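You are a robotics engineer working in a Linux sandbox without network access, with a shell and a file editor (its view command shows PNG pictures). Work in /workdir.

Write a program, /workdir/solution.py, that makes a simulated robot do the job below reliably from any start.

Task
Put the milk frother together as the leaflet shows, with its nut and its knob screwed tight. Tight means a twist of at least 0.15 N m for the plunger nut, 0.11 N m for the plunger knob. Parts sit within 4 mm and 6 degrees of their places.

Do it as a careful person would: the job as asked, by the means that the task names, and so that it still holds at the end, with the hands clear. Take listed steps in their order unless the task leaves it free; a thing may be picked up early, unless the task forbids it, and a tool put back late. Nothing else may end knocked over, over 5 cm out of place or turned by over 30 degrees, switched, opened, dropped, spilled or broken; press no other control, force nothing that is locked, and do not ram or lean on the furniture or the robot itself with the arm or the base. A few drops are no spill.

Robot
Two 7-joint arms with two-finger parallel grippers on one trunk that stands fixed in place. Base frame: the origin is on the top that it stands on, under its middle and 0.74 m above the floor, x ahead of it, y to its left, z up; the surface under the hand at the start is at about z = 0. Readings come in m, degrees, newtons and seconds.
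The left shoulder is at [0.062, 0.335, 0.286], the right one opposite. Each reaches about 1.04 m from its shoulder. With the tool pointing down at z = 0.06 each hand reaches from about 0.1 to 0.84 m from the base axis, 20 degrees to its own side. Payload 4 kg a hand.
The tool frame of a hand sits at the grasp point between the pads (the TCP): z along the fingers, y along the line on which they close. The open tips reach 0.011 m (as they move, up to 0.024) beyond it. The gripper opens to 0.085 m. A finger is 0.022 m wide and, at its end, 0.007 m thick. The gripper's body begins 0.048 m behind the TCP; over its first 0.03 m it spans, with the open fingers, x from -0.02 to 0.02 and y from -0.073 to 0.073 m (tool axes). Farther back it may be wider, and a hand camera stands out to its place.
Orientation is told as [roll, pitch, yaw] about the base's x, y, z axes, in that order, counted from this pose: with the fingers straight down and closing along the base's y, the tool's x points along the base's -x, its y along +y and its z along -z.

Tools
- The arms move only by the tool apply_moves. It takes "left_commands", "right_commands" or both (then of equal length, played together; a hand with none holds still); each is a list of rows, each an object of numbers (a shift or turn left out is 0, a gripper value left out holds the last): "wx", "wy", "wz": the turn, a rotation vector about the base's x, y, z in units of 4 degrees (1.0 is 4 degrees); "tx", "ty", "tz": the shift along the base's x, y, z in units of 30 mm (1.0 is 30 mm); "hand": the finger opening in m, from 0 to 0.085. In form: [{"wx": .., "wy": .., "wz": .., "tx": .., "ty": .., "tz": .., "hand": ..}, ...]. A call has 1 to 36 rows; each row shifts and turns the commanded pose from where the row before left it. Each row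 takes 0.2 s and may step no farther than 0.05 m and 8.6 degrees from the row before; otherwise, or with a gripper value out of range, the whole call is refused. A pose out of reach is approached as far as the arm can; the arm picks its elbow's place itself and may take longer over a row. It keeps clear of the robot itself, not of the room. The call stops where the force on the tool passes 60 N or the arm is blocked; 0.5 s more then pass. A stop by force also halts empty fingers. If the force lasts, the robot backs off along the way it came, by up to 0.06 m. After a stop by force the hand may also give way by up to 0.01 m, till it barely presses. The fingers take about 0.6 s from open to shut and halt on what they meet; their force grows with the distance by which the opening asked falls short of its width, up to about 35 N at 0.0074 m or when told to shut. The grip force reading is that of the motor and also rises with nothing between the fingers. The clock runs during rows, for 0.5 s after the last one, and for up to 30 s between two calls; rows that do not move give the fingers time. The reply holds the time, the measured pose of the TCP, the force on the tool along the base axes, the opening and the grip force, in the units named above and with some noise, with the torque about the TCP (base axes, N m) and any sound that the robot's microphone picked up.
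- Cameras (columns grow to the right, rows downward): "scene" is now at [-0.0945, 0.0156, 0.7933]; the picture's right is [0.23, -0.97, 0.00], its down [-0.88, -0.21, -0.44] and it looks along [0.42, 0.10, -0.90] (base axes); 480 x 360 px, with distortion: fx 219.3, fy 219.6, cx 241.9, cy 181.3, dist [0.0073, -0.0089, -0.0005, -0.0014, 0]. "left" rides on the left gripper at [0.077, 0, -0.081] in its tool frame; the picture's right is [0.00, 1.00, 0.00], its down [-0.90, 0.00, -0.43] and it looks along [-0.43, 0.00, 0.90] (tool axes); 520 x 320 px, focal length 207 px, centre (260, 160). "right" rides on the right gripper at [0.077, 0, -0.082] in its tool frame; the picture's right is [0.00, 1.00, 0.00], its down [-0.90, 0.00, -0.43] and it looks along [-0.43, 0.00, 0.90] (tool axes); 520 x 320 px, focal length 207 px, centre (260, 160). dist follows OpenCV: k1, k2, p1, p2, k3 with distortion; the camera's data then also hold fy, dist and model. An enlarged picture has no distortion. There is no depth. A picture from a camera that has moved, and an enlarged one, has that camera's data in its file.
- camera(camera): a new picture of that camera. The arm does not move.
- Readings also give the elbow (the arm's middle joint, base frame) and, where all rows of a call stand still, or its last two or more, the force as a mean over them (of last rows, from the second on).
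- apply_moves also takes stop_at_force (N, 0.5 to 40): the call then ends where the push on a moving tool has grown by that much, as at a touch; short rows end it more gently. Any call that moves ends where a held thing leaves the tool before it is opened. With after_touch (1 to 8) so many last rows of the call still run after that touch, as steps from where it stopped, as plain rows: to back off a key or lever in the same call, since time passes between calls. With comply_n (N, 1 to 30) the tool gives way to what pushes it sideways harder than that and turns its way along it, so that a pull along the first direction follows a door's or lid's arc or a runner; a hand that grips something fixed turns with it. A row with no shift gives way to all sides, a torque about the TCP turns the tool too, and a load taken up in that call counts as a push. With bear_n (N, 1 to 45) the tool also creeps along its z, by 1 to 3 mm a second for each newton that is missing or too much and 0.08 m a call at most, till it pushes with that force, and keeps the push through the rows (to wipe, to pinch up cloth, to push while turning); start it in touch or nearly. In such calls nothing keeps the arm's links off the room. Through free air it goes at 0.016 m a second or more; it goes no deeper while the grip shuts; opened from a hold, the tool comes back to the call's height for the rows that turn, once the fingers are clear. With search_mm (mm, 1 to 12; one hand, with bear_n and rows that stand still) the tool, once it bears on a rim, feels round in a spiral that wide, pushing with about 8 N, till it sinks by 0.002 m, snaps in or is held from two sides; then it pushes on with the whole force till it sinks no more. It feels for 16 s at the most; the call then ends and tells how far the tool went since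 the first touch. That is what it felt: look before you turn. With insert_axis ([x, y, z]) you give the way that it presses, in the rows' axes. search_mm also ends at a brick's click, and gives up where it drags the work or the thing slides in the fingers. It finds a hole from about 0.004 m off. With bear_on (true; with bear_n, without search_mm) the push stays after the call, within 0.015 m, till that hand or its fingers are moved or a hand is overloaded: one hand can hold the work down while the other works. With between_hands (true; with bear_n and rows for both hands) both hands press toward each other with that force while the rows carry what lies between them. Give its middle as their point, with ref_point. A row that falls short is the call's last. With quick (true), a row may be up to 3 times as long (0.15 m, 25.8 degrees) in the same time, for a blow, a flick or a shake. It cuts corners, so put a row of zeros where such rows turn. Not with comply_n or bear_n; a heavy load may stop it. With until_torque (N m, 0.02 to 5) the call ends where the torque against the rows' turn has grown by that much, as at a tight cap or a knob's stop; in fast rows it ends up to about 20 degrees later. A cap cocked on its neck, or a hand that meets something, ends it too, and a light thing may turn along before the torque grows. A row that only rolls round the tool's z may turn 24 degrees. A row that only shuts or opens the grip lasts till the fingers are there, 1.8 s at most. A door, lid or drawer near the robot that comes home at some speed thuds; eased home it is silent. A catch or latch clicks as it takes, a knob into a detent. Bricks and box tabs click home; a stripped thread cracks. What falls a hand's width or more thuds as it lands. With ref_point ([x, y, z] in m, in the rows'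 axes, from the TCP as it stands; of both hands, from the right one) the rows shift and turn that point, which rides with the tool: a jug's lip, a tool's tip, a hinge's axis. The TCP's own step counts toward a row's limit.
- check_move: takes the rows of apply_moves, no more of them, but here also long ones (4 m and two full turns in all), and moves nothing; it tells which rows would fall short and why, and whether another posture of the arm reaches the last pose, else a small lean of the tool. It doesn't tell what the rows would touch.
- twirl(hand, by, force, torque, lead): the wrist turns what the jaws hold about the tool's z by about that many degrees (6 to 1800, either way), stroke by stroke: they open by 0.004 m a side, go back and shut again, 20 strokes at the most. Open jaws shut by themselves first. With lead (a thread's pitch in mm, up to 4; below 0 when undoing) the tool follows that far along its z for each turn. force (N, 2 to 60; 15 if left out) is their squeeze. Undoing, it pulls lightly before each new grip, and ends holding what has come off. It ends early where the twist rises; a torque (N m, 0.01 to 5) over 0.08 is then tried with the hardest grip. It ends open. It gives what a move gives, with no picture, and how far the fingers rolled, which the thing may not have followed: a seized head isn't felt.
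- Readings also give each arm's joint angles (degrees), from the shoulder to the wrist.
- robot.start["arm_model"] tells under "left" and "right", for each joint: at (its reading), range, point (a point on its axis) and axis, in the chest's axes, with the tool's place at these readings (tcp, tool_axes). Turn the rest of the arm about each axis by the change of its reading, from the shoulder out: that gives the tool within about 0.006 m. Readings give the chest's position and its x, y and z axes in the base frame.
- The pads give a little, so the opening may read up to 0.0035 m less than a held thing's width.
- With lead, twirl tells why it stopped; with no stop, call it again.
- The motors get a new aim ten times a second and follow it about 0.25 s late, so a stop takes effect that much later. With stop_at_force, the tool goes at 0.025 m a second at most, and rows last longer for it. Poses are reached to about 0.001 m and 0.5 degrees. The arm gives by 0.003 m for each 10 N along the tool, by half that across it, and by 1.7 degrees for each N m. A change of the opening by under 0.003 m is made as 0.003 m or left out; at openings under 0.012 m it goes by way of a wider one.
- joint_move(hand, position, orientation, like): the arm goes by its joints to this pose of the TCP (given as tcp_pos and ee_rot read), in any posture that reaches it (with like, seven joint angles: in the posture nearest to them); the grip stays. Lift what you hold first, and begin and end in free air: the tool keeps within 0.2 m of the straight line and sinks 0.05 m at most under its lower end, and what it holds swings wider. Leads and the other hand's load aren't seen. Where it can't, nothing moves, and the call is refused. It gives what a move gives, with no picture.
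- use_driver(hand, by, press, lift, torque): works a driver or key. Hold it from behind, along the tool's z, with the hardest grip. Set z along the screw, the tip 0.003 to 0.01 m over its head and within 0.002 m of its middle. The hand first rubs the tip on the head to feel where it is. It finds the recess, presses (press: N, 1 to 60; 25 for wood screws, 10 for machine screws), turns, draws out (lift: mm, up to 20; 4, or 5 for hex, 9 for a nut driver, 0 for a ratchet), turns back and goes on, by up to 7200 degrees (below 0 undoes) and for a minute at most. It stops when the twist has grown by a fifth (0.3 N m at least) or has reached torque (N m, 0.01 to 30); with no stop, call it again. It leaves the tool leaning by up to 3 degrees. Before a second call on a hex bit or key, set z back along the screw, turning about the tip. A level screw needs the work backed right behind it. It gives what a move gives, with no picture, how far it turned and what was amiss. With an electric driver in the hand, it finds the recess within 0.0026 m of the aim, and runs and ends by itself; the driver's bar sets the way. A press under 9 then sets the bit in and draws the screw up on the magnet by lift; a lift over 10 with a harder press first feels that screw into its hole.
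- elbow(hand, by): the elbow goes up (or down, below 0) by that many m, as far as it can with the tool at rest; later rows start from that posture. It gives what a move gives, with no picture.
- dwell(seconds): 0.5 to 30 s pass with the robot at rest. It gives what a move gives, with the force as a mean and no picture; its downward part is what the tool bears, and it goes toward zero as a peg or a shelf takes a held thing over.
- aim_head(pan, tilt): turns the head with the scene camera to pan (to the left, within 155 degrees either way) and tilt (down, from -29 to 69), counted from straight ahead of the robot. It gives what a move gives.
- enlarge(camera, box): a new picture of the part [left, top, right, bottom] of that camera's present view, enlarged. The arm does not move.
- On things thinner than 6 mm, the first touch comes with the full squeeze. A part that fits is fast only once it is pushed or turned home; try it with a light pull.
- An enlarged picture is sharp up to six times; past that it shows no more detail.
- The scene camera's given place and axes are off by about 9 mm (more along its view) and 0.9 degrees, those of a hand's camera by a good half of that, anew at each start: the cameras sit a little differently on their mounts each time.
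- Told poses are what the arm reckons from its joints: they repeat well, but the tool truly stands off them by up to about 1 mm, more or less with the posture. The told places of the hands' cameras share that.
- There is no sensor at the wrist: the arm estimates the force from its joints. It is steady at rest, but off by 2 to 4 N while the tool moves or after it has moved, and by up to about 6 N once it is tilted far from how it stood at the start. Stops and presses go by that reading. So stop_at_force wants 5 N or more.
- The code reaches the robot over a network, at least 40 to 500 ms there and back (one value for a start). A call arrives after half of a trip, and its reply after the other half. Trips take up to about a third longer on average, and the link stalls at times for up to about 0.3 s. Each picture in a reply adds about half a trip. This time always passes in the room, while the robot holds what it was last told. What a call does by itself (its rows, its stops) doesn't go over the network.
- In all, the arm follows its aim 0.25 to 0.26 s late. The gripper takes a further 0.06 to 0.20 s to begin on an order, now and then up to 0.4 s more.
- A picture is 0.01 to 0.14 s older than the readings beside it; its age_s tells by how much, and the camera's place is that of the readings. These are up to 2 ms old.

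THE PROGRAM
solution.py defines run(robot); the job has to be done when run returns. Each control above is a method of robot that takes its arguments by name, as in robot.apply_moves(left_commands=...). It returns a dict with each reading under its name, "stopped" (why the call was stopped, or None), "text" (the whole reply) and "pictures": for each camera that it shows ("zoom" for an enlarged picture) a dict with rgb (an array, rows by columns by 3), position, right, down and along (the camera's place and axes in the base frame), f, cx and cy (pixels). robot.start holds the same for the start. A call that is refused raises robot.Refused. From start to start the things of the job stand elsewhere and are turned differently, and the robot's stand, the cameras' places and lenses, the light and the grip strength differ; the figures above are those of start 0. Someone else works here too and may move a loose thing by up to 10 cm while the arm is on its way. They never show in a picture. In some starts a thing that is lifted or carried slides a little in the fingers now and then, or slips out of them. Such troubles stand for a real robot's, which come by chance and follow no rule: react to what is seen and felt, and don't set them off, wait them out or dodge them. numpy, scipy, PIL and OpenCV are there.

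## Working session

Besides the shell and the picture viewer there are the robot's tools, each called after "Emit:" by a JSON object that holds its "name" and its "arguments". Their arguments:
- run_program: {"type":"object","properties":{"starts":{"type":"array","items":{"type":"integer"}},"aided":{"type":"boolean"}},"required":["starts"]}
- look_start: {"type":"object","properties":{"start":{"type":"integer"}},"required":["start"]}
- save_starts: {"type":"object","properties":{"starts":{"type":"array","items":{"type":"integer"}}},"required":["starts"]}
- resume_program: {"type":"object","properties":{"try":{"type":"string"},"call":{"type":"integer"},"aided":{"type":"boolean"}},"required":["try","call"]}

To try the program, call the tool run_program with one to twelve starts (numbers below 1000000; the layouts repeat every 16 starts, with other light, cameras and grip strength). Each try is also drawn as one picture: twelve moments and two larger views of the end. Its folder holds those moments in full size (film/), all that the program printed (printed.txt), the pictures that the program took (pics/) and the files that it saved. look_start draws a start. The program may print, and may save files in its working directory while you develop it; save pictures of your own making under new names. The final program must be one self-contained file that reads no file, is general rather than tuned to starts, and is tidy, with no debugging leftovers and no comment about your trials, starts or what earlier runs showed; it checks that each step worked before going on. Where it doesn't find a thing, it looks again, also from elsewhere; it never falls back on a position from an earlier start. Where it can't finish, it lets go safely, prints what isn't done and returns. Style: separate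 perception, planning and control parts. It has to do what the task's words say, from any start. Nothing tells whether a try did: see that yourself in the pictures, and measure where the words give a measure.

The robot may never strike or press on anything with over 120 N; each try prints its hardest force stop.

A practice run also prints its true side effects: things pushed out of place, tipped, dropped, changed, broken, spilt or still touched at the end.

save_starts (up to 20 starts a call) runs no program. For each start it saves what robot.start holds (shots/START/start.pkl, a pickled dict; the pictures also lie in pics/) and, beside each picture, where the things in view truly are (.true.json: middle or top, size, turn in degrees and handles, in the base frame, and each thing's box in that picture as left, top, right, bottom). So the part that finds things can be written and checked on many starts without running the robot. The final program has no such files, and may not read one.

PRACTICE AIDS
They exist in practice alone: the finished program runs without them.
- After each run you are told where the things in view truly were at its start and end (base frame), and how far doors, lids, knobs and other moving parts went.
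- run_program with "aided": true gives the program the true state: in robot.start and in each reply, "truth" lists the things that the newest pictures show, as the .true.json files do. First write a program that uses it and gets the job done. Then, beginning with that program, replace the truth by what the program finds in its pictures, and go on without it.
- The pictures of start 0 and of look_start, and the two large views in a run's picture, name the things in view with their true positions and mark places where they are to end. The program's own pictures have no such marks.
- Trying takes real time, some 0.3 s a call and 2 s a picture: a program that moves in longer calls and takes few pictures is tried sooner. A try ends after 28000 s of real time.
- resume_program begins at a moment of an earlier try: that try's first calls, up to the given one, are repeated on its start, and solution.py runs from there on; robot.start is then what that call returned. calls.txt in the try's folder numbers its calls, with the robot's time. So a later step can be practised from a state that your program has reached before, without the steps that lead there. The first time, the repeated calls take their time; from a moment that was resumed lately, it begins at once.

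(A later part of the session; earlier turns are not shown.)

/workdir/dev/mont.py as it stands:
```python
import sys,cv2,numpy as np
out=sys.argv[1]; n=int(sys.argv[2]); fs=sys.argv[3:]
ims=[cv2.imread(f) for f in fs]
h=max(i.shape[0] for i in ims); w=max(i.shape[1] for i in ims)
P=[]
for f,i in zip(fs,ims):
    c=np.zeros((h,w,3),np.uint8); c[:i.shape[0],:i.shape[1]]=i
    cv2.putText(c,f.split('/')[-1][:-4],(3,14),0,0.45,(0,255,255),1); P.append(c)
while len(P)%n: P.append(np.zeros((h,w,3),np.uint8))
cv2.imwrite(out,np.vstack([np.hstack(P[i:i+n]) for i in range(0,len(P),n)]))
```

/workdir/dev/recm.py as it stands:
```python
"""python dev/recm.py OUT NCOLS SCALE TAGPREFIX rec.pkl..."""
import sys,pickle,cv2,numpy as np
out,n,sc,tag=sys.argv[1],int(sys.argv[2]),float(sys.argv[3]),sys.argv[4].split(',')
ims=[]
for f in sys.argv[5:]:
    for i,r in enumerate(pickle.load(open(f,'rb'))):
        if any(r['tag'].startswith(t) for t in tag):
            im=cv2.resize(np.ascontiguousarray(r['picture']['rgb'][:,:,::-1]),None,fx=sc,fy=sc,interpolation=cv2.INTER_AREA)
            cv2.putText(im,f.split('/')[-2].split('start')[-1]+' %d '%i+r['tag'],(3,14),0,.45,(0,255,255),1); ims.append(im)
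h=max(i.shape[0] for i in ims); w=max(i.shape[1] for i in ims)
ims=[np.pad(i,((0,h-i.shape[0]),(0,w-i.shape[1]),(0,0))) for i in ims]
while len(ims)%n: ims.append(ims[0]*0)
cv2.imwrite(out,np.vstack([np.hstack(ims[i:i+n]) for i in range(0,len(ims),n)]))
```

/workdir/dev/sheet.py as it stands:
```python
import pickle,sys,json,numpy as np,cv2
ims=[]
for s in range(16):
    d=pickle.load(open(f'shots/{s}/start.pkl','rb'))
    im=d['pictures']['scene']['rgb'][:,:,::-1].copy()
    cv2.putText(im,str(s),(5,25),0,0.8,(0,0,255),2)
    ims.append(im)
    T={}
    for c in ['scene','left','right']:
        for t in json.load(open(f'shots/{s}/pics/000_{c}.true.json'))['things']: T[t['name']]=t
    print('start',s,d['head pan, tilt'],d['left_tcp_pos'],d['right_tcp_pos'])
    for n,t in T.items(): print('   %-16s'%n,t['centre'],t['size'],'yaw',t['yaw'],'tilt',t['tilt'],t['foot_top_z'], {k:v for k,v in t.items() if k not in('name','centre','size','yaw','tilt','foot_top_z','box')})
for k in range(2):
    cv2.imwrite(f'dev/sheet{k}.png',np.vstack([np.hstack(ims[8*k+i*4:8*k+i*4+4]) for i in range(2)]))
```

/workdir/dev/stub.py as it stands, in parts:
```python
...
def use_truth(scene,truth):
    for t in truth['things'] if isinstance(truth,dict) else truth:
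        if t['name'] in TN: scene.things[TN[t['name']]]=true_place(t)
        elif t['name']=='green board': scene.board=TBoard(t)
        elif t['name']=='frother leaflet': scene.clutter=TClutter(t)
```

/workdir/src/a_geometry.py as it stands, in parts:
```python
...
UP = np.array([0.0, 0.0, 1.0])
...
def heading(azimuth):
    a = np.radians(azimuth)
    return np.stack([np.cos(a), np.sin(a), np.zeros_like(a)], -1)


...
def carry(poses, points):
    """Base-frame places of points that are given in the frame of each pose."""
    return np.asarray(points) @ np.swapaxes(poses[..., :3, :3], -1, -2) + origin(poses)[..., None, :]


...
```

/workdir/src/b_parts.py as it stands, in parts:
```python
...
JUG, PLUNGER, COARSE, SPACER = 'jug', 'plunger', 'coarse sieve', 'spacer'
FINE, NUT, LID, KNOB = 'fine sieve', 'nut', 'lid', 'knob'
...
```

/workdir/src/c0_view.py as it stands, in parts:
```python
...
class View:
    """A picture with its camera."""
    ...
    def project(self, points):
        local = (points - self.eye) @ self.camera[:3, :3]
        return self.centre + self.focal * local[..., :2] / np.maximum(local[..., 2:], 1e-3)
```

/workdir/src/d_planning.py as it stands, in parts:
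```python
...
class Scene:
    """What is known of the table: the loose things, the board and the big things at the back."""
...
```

View /workdir/dev/m.png

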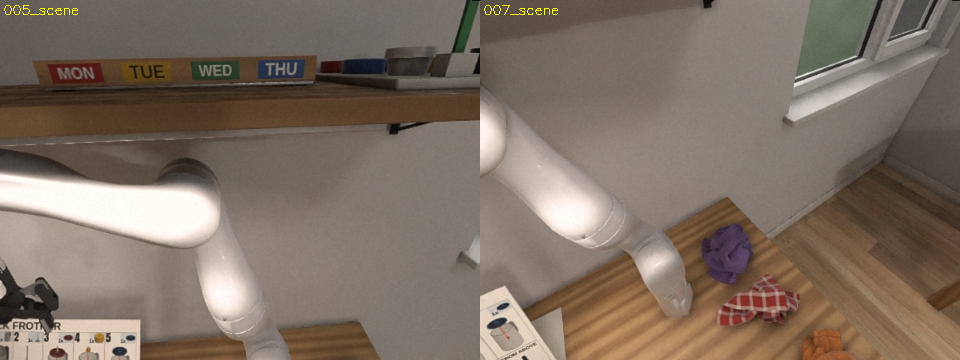

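```bash
cd /workdir; cat > solution.py <<'E'
def run(robot):
    for pan,tilt in ((60,15),(0,15),(-60,15)):
        robot.aim_head(pan=pan,tilt=tilt); robot.camera(camera='scene')
E
```

```text
(no output)
```

Emit:
{"name": "run_program", "arguments": {"starts": [20,23,26,29,27], "aided": true}}

```text
start 20: the program ran to its end; ended at 7 s after 6 calls; force stops 0; side effects: none; picture: runs/026_start20/film.png
truly, at the start (base frame, m): frother jug middle [0.329, 0.135, 0.063], turned -135.0 degrees; plunger middle [0.419, 0.179, 0.085], turned -135.0 degrees; coarse sieve middle [0.483, 0.243, 0.016], turned -135.0 degrees; fine sieve middle [0.437, 0.322, 0.016], turned 56.0 degrees; sieve spacer middle [0.365, 0.294, 0.016], turned 131.0 degrees; frother lid middle [0.275, 0.032, 0.024], turned -101.0 degrees; plunger nut middle [0.24, -0.062, 0.017], turned -123.0 degrees; plunger knob middle [0.137, -0.082, 0.013], turned 140.0 degrees; frother leaflet middle [0.514, -0.048, 0.133], turned -141.0 degrees; green board middle [0.315, 0.148, 0.005], turned -135.0 degrees
truly, at the end (base frame, m): frother jug middle [0.329, 0.135, 0.063], turned -135.0 degrees; plunger middle [0.419, 0.179, 0.085], turned -135.0 degrees; coarse sieve middle [0.483, 0.243, 0.016], turned -135.0 degrees; fine sieve middle [0.437, 0.322, 0.016], turned 56.0 degrees; sieve spacer middle [0.365, 0.294, 0.016], turned 131.0 degrees; frother lid middle [0.275, 0.032, 0.024], turned -101.0 degrees; plunger nut middle [0.24, -0.062, 0.017], turned -123.0 degrees; frother leaflet middle [0.514, -0.048, 0.133], turned -141.0 degrees; green board middle [0.315, 0.148, 0.005], turned -135.0 degrees

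start 23: the program ran to its end; ended at 7 s after 6 calls; force stops 0; side effects: none; picture: runs/026_start23/film.png
truly, at the start (base frame, m): frother jug middle [0.223, 0.015, 0.063], turned -70.0 degrees; plunger middle [0.27, 0.123, 0.085], turned -90.0 degrees; coarse sieve middle [0.27, 0.213, 0.016], turned -90.0 degrees; fine sieve middle [0.151, 0.26, 0.015], turned 77.0 degrees; sieve spacer middle [0.134, 0.172, 0.016], turned -17.0 degrees; frother lid middle [0.252, -0.185, 0.024], turned 34.0 degrees; plunger nut middle [0.198, -0.075, 0.017], turned 85.0 degrees; plunger knob middle [0.134, -0.169, 0.023], turned 83.0 degrees; frother leaflet middle [0.486, 0.051, 0.133], turned -87.0 degrees; green board middle [0.218, 0.028, 0.005], turned -90.0 degrees
truly, at the end (base frame, m): plunger middle [0.27, 0.123, 0.085], turned -90.0 degrees; coarse sieve middle [0.27, 0.213, 0.016], turned -90.0 degrees; frother leaflet middle [0.486, 0.051, 0.133], turned -87.0 degrees; green board middle [0.218, 0.028, 0.005], turned -90.0 degrees

start 26: the program ran to its end; ended at 6 s after 6 calls; force stops 0; side effects: none; picture: runs/026_start26/film.png
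truly, at the start (base frame, m): frother jug middle [0.303, 0.175, 0.063], turned 85.0 degrees; plunger middle [0.419, 0.25, 0.085], turned -135.0 degrees; coarse sieve middle [0.483, 0.313, 0.016], turned -135.0 degrees; fine sieve middle [0.409, 0.387, 0.016], turned -135.0 degrees; sieve spacer middle [0.578, 0.41, 0.006], turned -152.0 degrees; frother lid middle [0.178, 0.013, 0.021], turned 38.0 degrees; plunger nut middle [0.077, 0.062, 0.007], turned 102.0 degrees; plunger knob middle [0.129, 0.124, 0.023], turned 31.0 degrees; frother leaflet middle [0.536, 0.042, 0.133], turned -131.0 degrees; green board middle [0.315, 0.219, 0.005], turned -135.0 degrees
truly, at the end (base frame, m): frother jug middle [0.303, 0.175, 0.063], turned 85.0 degrees; plunger middle [0.419, 0.25, 0.085], turned -135.0 degrees; coarse sieve middle [0.483, 0.313, 0.016], turned -135.0 degrees; fine sieve middle [0.409, 0.387, 0.016], turned -135.0 degrees; sieve spacer middle [0.578, 0.41, 0.006], turned -152.0 degrees; frother lid middle [0.178, 0.013, 0.021], turned 38.0 degrees; frother leaflet middle [0.536, 0.042, 0.133], turned -131.0 degrees; green board middle [0.315, 0.219, 0.005], turned -135.0 degrees

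start 29: the program ran to its end; ended at 6 s after 6 calls; force stops 0; side effects: none; picture: runs/026_start29/film.png
truly, at the start (base frame, m): frother jug middle [0.287, 0.178, 0.063], turned -90.0 degrees; plunger middle [0.32, 0.273, 0.085], turned -90.0 degrees; coarse sieve middle [0.35, 0.365, 0.016], turned -59.0 degrees; fine sieve middle [0.22, 0.334, 0.016], turned 180.0 degrees; frother lid middle [0.296, 0.066, 0.024], turned -73.0 degrees; plunger nut middle [0.222, -0.017, 0.017], turned 88.0 degrees; plunger knob middle [0.433, 0.071, 0.014], turned 48.0 degrees; frother leaflet middle [0.532, 0.197, 0.133], turned -85.0 degrees; green board middle [0.268, 0.178, 0.005], turned -90.0 degrees
truly, at the end (base frame, m): frother jug middle [0.287, 0.178, 0.063], turned -90.0 degrees; plunger middle [0.32, 0.273, 0.085], turned -90.0 degrees; coarse sieve middle [0.35, 0.365, 0.016], turned -59.0 degrees; fine sieve middle [0.22, 0.334, 0.016], turned 180.0 degrees; frother lid middle [0.296, 0.066, 0.024], turned -73.0 degrees; plunger nut middle [0.222, -0.017, 0.017], turned 88.0 degrees; plunger knob middle [0.433, 0.071, 0.014], turned 48.0 degrees; frother leaflet middle [0.532, 0.197, 0.133], turned -85.0 degrees; green board middle [0.268, 0.178, 0.005], turned -90.0 degrees

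start 27: the program ran to its end; ended at 6 s after 6 calls; force stops 0; side effects: none; picture: runs/026_start27/film.png
truly, at the start (base frame, m): frother jug middle [0.258, 0.206, 0.063], turned 23.0 degrees; plunger middle [0.32, 0.323, 0.085], turned -90.0 degrees; coarse sieve middle [0.32, 0.413, 0.016], turned -90.0 degrees; fine sieve middle [0.211, 0.384, 0.016], turned -177.0 degrees; sieve spacer middle [0.39, 0.404, 0.006], turned 21.0 degrees; frother lid middle [0.328, 0.046, 0.024], turned 167.0 degrees; plunger nut middle [0.237, -0.01, 0.013], turned -91.0 degrees; plunger knob middle [0.211, 0.06, 0.023], turned 9.0 degrees; frother leaflet middle [0.533, 0.264, 0.133], turned -86.0 degrees; green board middle [0.268, 0.228, 0.005], turned -90.0 degrees
truly, at the end (base frame, m): frother jug middle [0.258, 0.206, 0.063], turned 23.0 degrees; plunger middle [0.32, 0.323, 0.085], turned -90.0 degrees; coarse sieve middle [0.32, 0.413, 0.016], turned -90.0 degrees; fine sieve middle [0.211, 0.384, 0.016], turned -177.0 degrees; sieve spacer middle [0.39, 0.404, 0.006], turned 21.0 degrees; frother lid middle [0.328, 0.046, 0.024], turned 167.0 degrees; plunger nut middle [0.237, -0.01, 0.013], turned -91.0 degrees; plunger knob middle [0.211, 0.06, 0.023], turned 9.0 degrees; frother leaflet middle [0.533, 0.264, 0.133], turned -86.0 degrees; green board middle [0.268, 0.228, 0.005], turned -90.0 degrees
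```

```bash
cd /workdir; python dev/mont.py dev/m.png 3 $(for s in 20 26 23 29 27; do ls runs/026_start$s/pics/*scene.png | tail -3; done); cat runs/026_start20/pics/00[3-7]_scene.json
```

```text
{"position": [-0.0543, 0.0001, 0.8722], "right": [0.0002, -1.0, 0.0], "down": [-0.2605, -0.0001, -0.9655], "along": [0.9655, 0.0002, -0.2605], "f": 238.4, "cx": 241.9, "cy": 181.3, "fy": 238.7, "dist": [0.0073, -0.0089, -0.0005, -0.0014, 0], "model": "radial", "age_s": 0.047}{"position": [-0.107, -0.0915, 0.8722], "right": [-0.8654, -0.5011, 0.0], "down": [-0.1305, 0.2254, -0.9655], "along": [0.4838, -0.8355, -0.2605], "f": 238.4, "cx": 241.9, "cy": 181.3, "fy": 238.7, "dist": [0.0073, -0.0089, -0.0005, -0.0014, 0], "model": "radial", "age_s": 0.021}
```

View /workdir/dev/m.png

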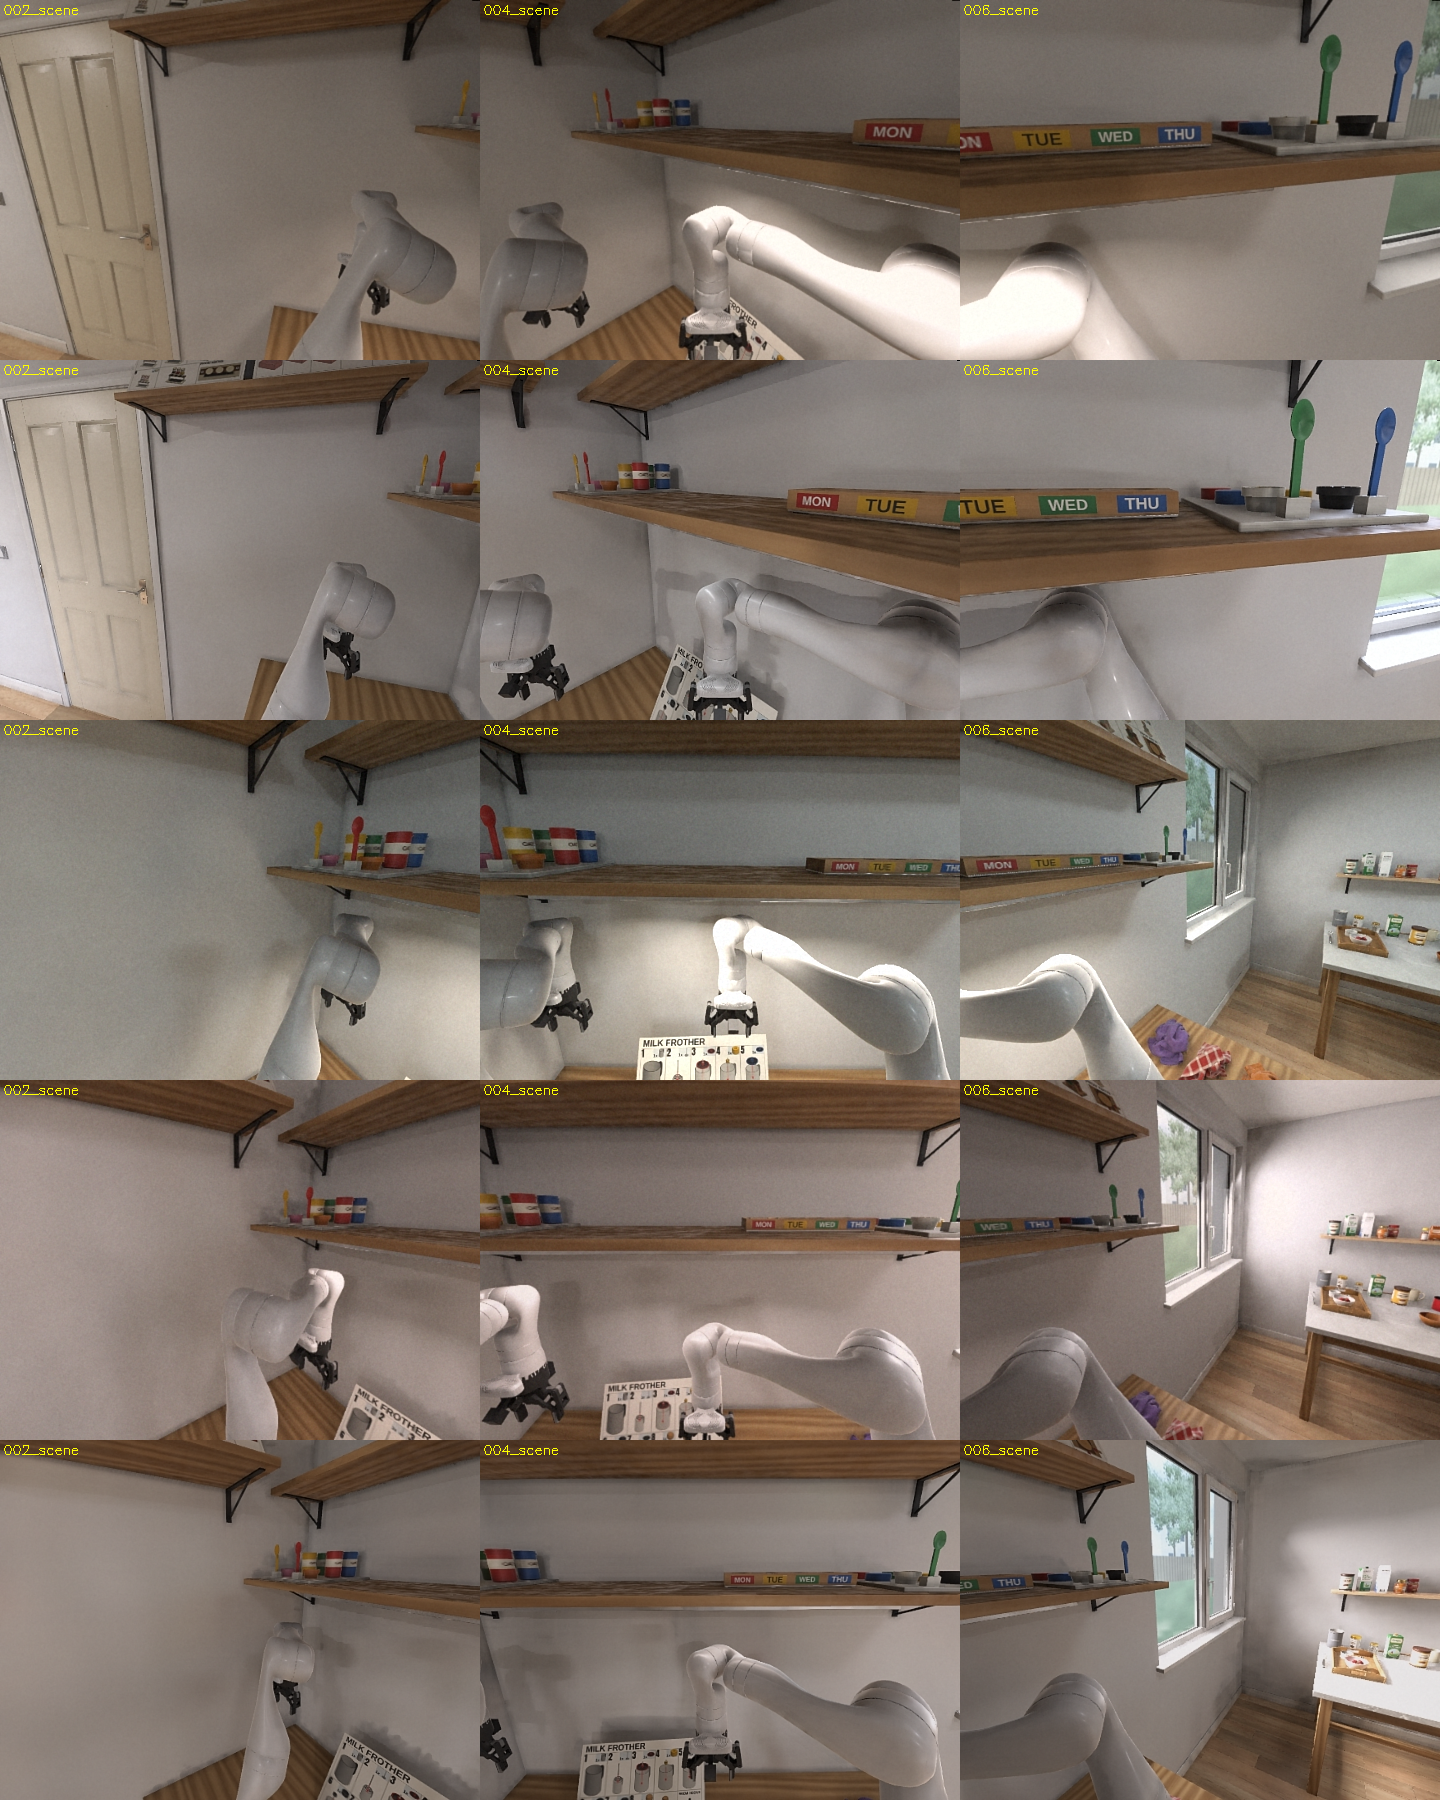

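```bash
cd /workdir; python - <<'E'
import json,numpy as np
# start, picture, col,row of the shelf's lower front edge, board centre, normal
obs=[(20,'006',240,193,(.315,.148),-45),(26,'006',240,211,(.315,.219),-45),(23,'004',240,179,(.218,.028),0),(29,'004',240,170,(.268,.178),0),(27,'004',240,166,(.268,.228),0),(20,'004',400,200,(.315,.148),-45),(20,'004',100,140,(.315,.148),-45)]
A=[];b=[]
for s,n,u,v,c,a in obs:
    j=json.load(open(f'runs/026_start{s}/pics/{n}_scene.json')); d=np.array(j['along'])+(u-j['cx'])/j['f']*np.array(j['right'])+(v-j['cy'])/j['fy']*np.array(j['down'])
    N=np.array([np.cos(np.radians(a)),np.sin(np.radians(a)),0]); p=np.array(j['position']); w0=(p-np.r_[c,0])@N; sl=d[2]/(d@N)
    print(s,'cam w',w0.round(3),'slope',sl.round(3),[round(p[2]+sl*(w-w0),3) for w in(.1,.15,.2)])
    A.append([1,-sl]); b.append(p[2]-sl*w0)
print(np.linalg.lstsq(np.array(A),np.array(b),rcond=None)[0])
E
python dev/sheet.py | grep '^start'
```

```text
20 cam w -0.129 slope -0.334 [np.float64(0.796), np.float64(0.779), np.float64(0.762)]
26 cam w -0.079 slope -0.415 [np.float64(0.798), np.float64(0.777), np.float64(0.757)]
23 cam w -0.272 slope -0.256 [np.float64(0.777), np.float64(0.764), np.float64(0.751)]
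29 cam w -0.322 slope -0.209 [np.float64(0.784), np.float64(0.773), np.float64(0.763)]
27 cam w -0.322 slope -0.196 [np.float64(0.789), np.float64(0.78), np.float64(0.77)]
20 cam w -0.157 slope -0.296 [np.float64(0.796), np.float64(0.782), np.float64(0.767)]
20 cam w -0.157 slope -0.318 [np.float64(0.791), np.float64(0.775), np.float64(0.759)]
[0.77086308 0.16670116]
start 0 [13.4, 64.1] [0.418, 0.4322, 0.3726] [0.3703, 0.0646, 0.3163]
start 1 [-4.6, 61.5] [0.4047, 0.219, 0.3503] [0.4352, -0.1491, 0.3325]
start 2 [26.1, 67.8] [0.4349, 0.4496, 0.3372] [0.3759, 0.0218, 0.3124]
start 3 [4.5, 63.2] [0.3935, 0.4804, 0.3202] [0.3748, 0.0351, 0.2672]
start 4 [27.2, 62.0] [0.4775, 0.4869, 0.3226] [0.3758, -0.0013, 0.3385]
start 5 [14.4, 56.5] [0.3924, 0.2407, 0.3789] [0.4504, -0.0914, 0.3115]
start 6 [21.8, 62.9] [0.4073, 0.5298, 0.3065] [0.3737, 0.0354, 0.3061]
start 7 [17.8, 63.7] [0.4374, 0.3232, 0.3735] [0.3762, -0.0068, 0.3811]
start 8 [9.3, 65.8] [0.4083, 0.3589, 0.3579] [0.3699, -0.0682, 0.3759]
start 9 [22.7, 54.7] [0.3624, 0.2833, 0.3883] [0.3727, -0.0526, 0.3509]
start 10 [37.6, 62.0] [0.3735, 0.4892, 0.3799] [0.3715, 0.0621, 0.2673]
start 11 [19.2, 65.4] [0.3473, 0.5226, 0.3833] [0.3761, 0.0058, 0.328]
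start 12 [9.4, 62.2] [0.4322, 0.4719, 0.3666] [0.3762, -0.0033, 0.3246]
start 13 [13.8, 61.0] [0.4596, 0.5326, 0.3572] [0.3691, 0.0712, 0.288]
start 14 [12.5, 60.7] [0.4154, 0.4691, 0.3831] [0.3759, 0.0196, 0.3639]
start 15 [11.2, 59.8] [0.3726, 0.4553, 0.3349] [0.3727, 0.0533, 0.3136]
```

```bash
cd /workdir; cat > dev/ld.py <<'E'
import glob,pickle,sys,time
exec(''.join(open(f).read() for f in sorted(glob.glob('/workdir/src/[a-e]*.py')))+open('/workdir/dev/stub.py').read())
def recs(pattern='02[14]*'):
    for f in sorted(glob.glob(f'/workdir/runs/{pattern}/rec.pkl')): yield f.split('/')[-2],pickle.load(open(f,'rb'))
def truth_of(r):
    sc=Scene({},[]); use_truth(sc,list(r['truth'].values())); return sc
def sheet(ims,n,out='/workdir/dev/m.png',sc=1):
    ims=[cv2.resize(i,None,fx=sc,fy=sc,interpolation=cv2.INTER_AREA) if sc!=1 else i for i in ims]
    h=max(i.shape[0] for i in ims); w=max(i.shape[1] for i in ims)
    ims=[np.pad(i,((0,h-i.shape[0]),(0,w-i.shape[1]),(0,0))) for i in ims]
    while len(ims)%n: ims.append(ims[0]*0)
    cv2.imwrite(out,np.vstack([np.hstack(ims[i:i+n]) for i in range(0,len(ims),n)]))
def bgr(v,text=''):
    im=np.ascontiguousarray(v.rgb[:,:,::-1]).clip(0,255).astype(np.uint8); cv2.putText(im,text,(3,14),0,.45,(0,255,255),1); return im
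def dots(im,px,c=(255,0,255),r=1):
    for p in np.reshape(px,(-1,2)):
        if np.abs(p).max()<5000: cv2.circle(im,(int(round(p[0]*16)),int(round(p[1]*16))),int(r*16),c,-1,cv2.LINE_AA,4)
E
cat > /tmp/t.py <<'E'
exec(open('/workdir/dev/ld.py').read())
import matplotlib
E
python /tmp/t.py 2>&1 | tail -1; cat > /tmp/t.py <<'E'
exec(open('/workdir/dev/ld.py').read())
def ring(r,z,n=24): return r*heading(np.arange(n)*360/n)+z*UP
P={COARSE:ring(.0315,.004),FINE:ring(.0315,.004),SPACER:ring(.0062,.011),NUT:ring(.008,.014),LID:ring(.028,.012),KNOB:ring(.006,.02),PLUNGER:ring(.031,.004),JUG:ring(.02,.105)}
img=np.full((900,900,3),255,np.uint8)
COL={COARSE:(0,0,255),FINE:(255,0,0),SPACER:(0,200,220),NUT:(0,0,0),LID:(60,60,60),KNOB:(255,0,255),PLUNGER:(200,200,0),JUG:(150,150,150),'green':(0,160,0),'wood':(30,90,160)}
st={}
for name,rec in recs():
    for r in rec:
        if not r['tag'].startswith(('tile','wide','close')): continue
        v=View(r['picture']); sc=truth_of(r); im=cv2.GaussianBlur(v.rgb,(0,0),.7)
        items=[(n,carry(p,P[n])) for n,p in sc.things.items()]+[('green',carry(sc.board.place,np.c_[np.random.uniform(-.2,.2,200),np.random.uniform(-.09,.09,200),np.full(200,.01)])),('wood',carry(sc.board.place,np.c_[np.random.uniform(-.25,.25,200),np.random.uniform(-.14,-.11,200),np.full(200,.0)]))]
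        for n,pts in items:
            if n in(COARSE,FINE,SPACER,PLUNGER) and not r['tag'].startswith('close'): continue
            px=v.project(pts); ok=((px>2)&(px<v.size-3)).all(-1)
            if ok.sum()<20: continue
            c=np.median(im[px[ok,1].astype(int),px[ok,0].astype(int)],0); u,w=np.log((c[0]+4)/(c[1]+4)),np.log((c[2]+4)/(c[1]+4))
            st.setdefault(n,[]).append((u,w,c.mean())); cv2.circle(img,(int(400+300*u),int(300-300*w)),2,COL[n],-1)
for a in np.arange(-1.5,1.6,.5): cv2.line(img,(int(400+300*a),0),(int(400+300*a),900),(200,200,200)); cv2.line(img,(0,int(300-300*a)),(900,int(300-300*a)),(200,200,200))
cv2.imwrite('/workdir/dev/m.png',img)
for n,a in st.items(): print(n,len(a),np.percentile(a,[5,50,95],axis=0).T.round(2).tolist())
E
python /tmp/t.py
```

```text
ModuleNotFoundError: No module named 'matplotlib'
jug 52 [[-0.01, 0.05, 0.11], [-0.06, -0.02, 0.04], [36.14, 57.27, 93.54]]
nut 59 [[-0.18, 0.04, 0.23], [-0.27, -0.11, 0.03], [37.71, 71.55, 134.4]]
green 100 [[-0.26, -0.18, -0.1], [-0.25, -0.2, -0.12], [71.36, 108.17, 132.85]]
wood 81 [[-0.08, 0.24, 0.29], [-0.37, -0.32, -0.24], [82.78, 114.22, 146.24]]
lid 56 [[-0.02, 0.05, 0.11], [-0.12, -0.01, 0.06], [43.83, 60.07, 72.46]]
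knob 48 [[-0.18, 0.26, 0.3], [-0.41, -0.34, -0.08], [74.28, 119.31, 157.46]]
coarse sieve 6 [[0.0, 0.29, 0.61], [-0.11, -0.08, -0.05], [56.99, 89.65, 99.11]]
spacer 7 [[0.06, 0.28, 0.36], [-1.23, -0.6, -0.37], [58.48, 81.62, 135.62]]
fine sieve 5 [[-0.36, -0.19, 0.02], [-0.09, 0.05, 0.38], [59.22, 83.74, 113.45]]
```

View /workdir/dev/m.png

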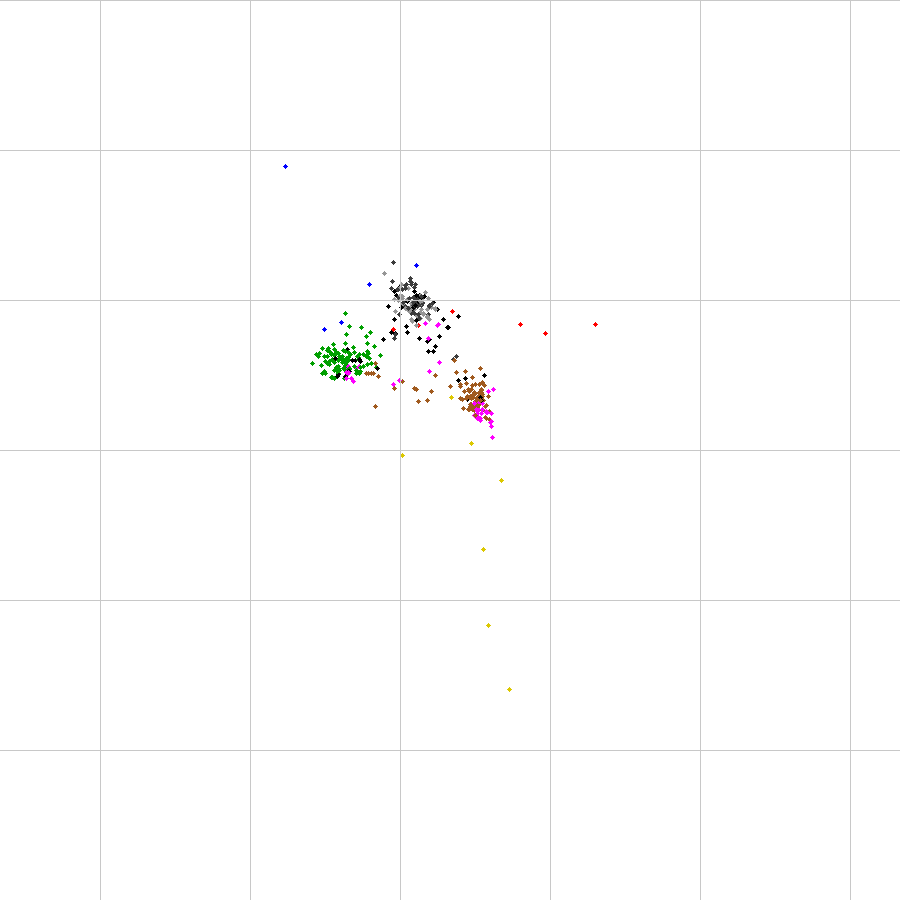

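```bash
cd /workdir; python dev/recm.py dev/m.png 4 .9 held runs/024_start{26,29}/rec.pkl; python dev/recm.py dev/m2.png 4 .9 wide runs/024_start{26,29}/rec.pkl; python dev/recm.py dev/m3.png 3 1 'close knob,close spacer,close fine' runs/024_start{26,29}/rec.pkl
```

```text
(no output)
```

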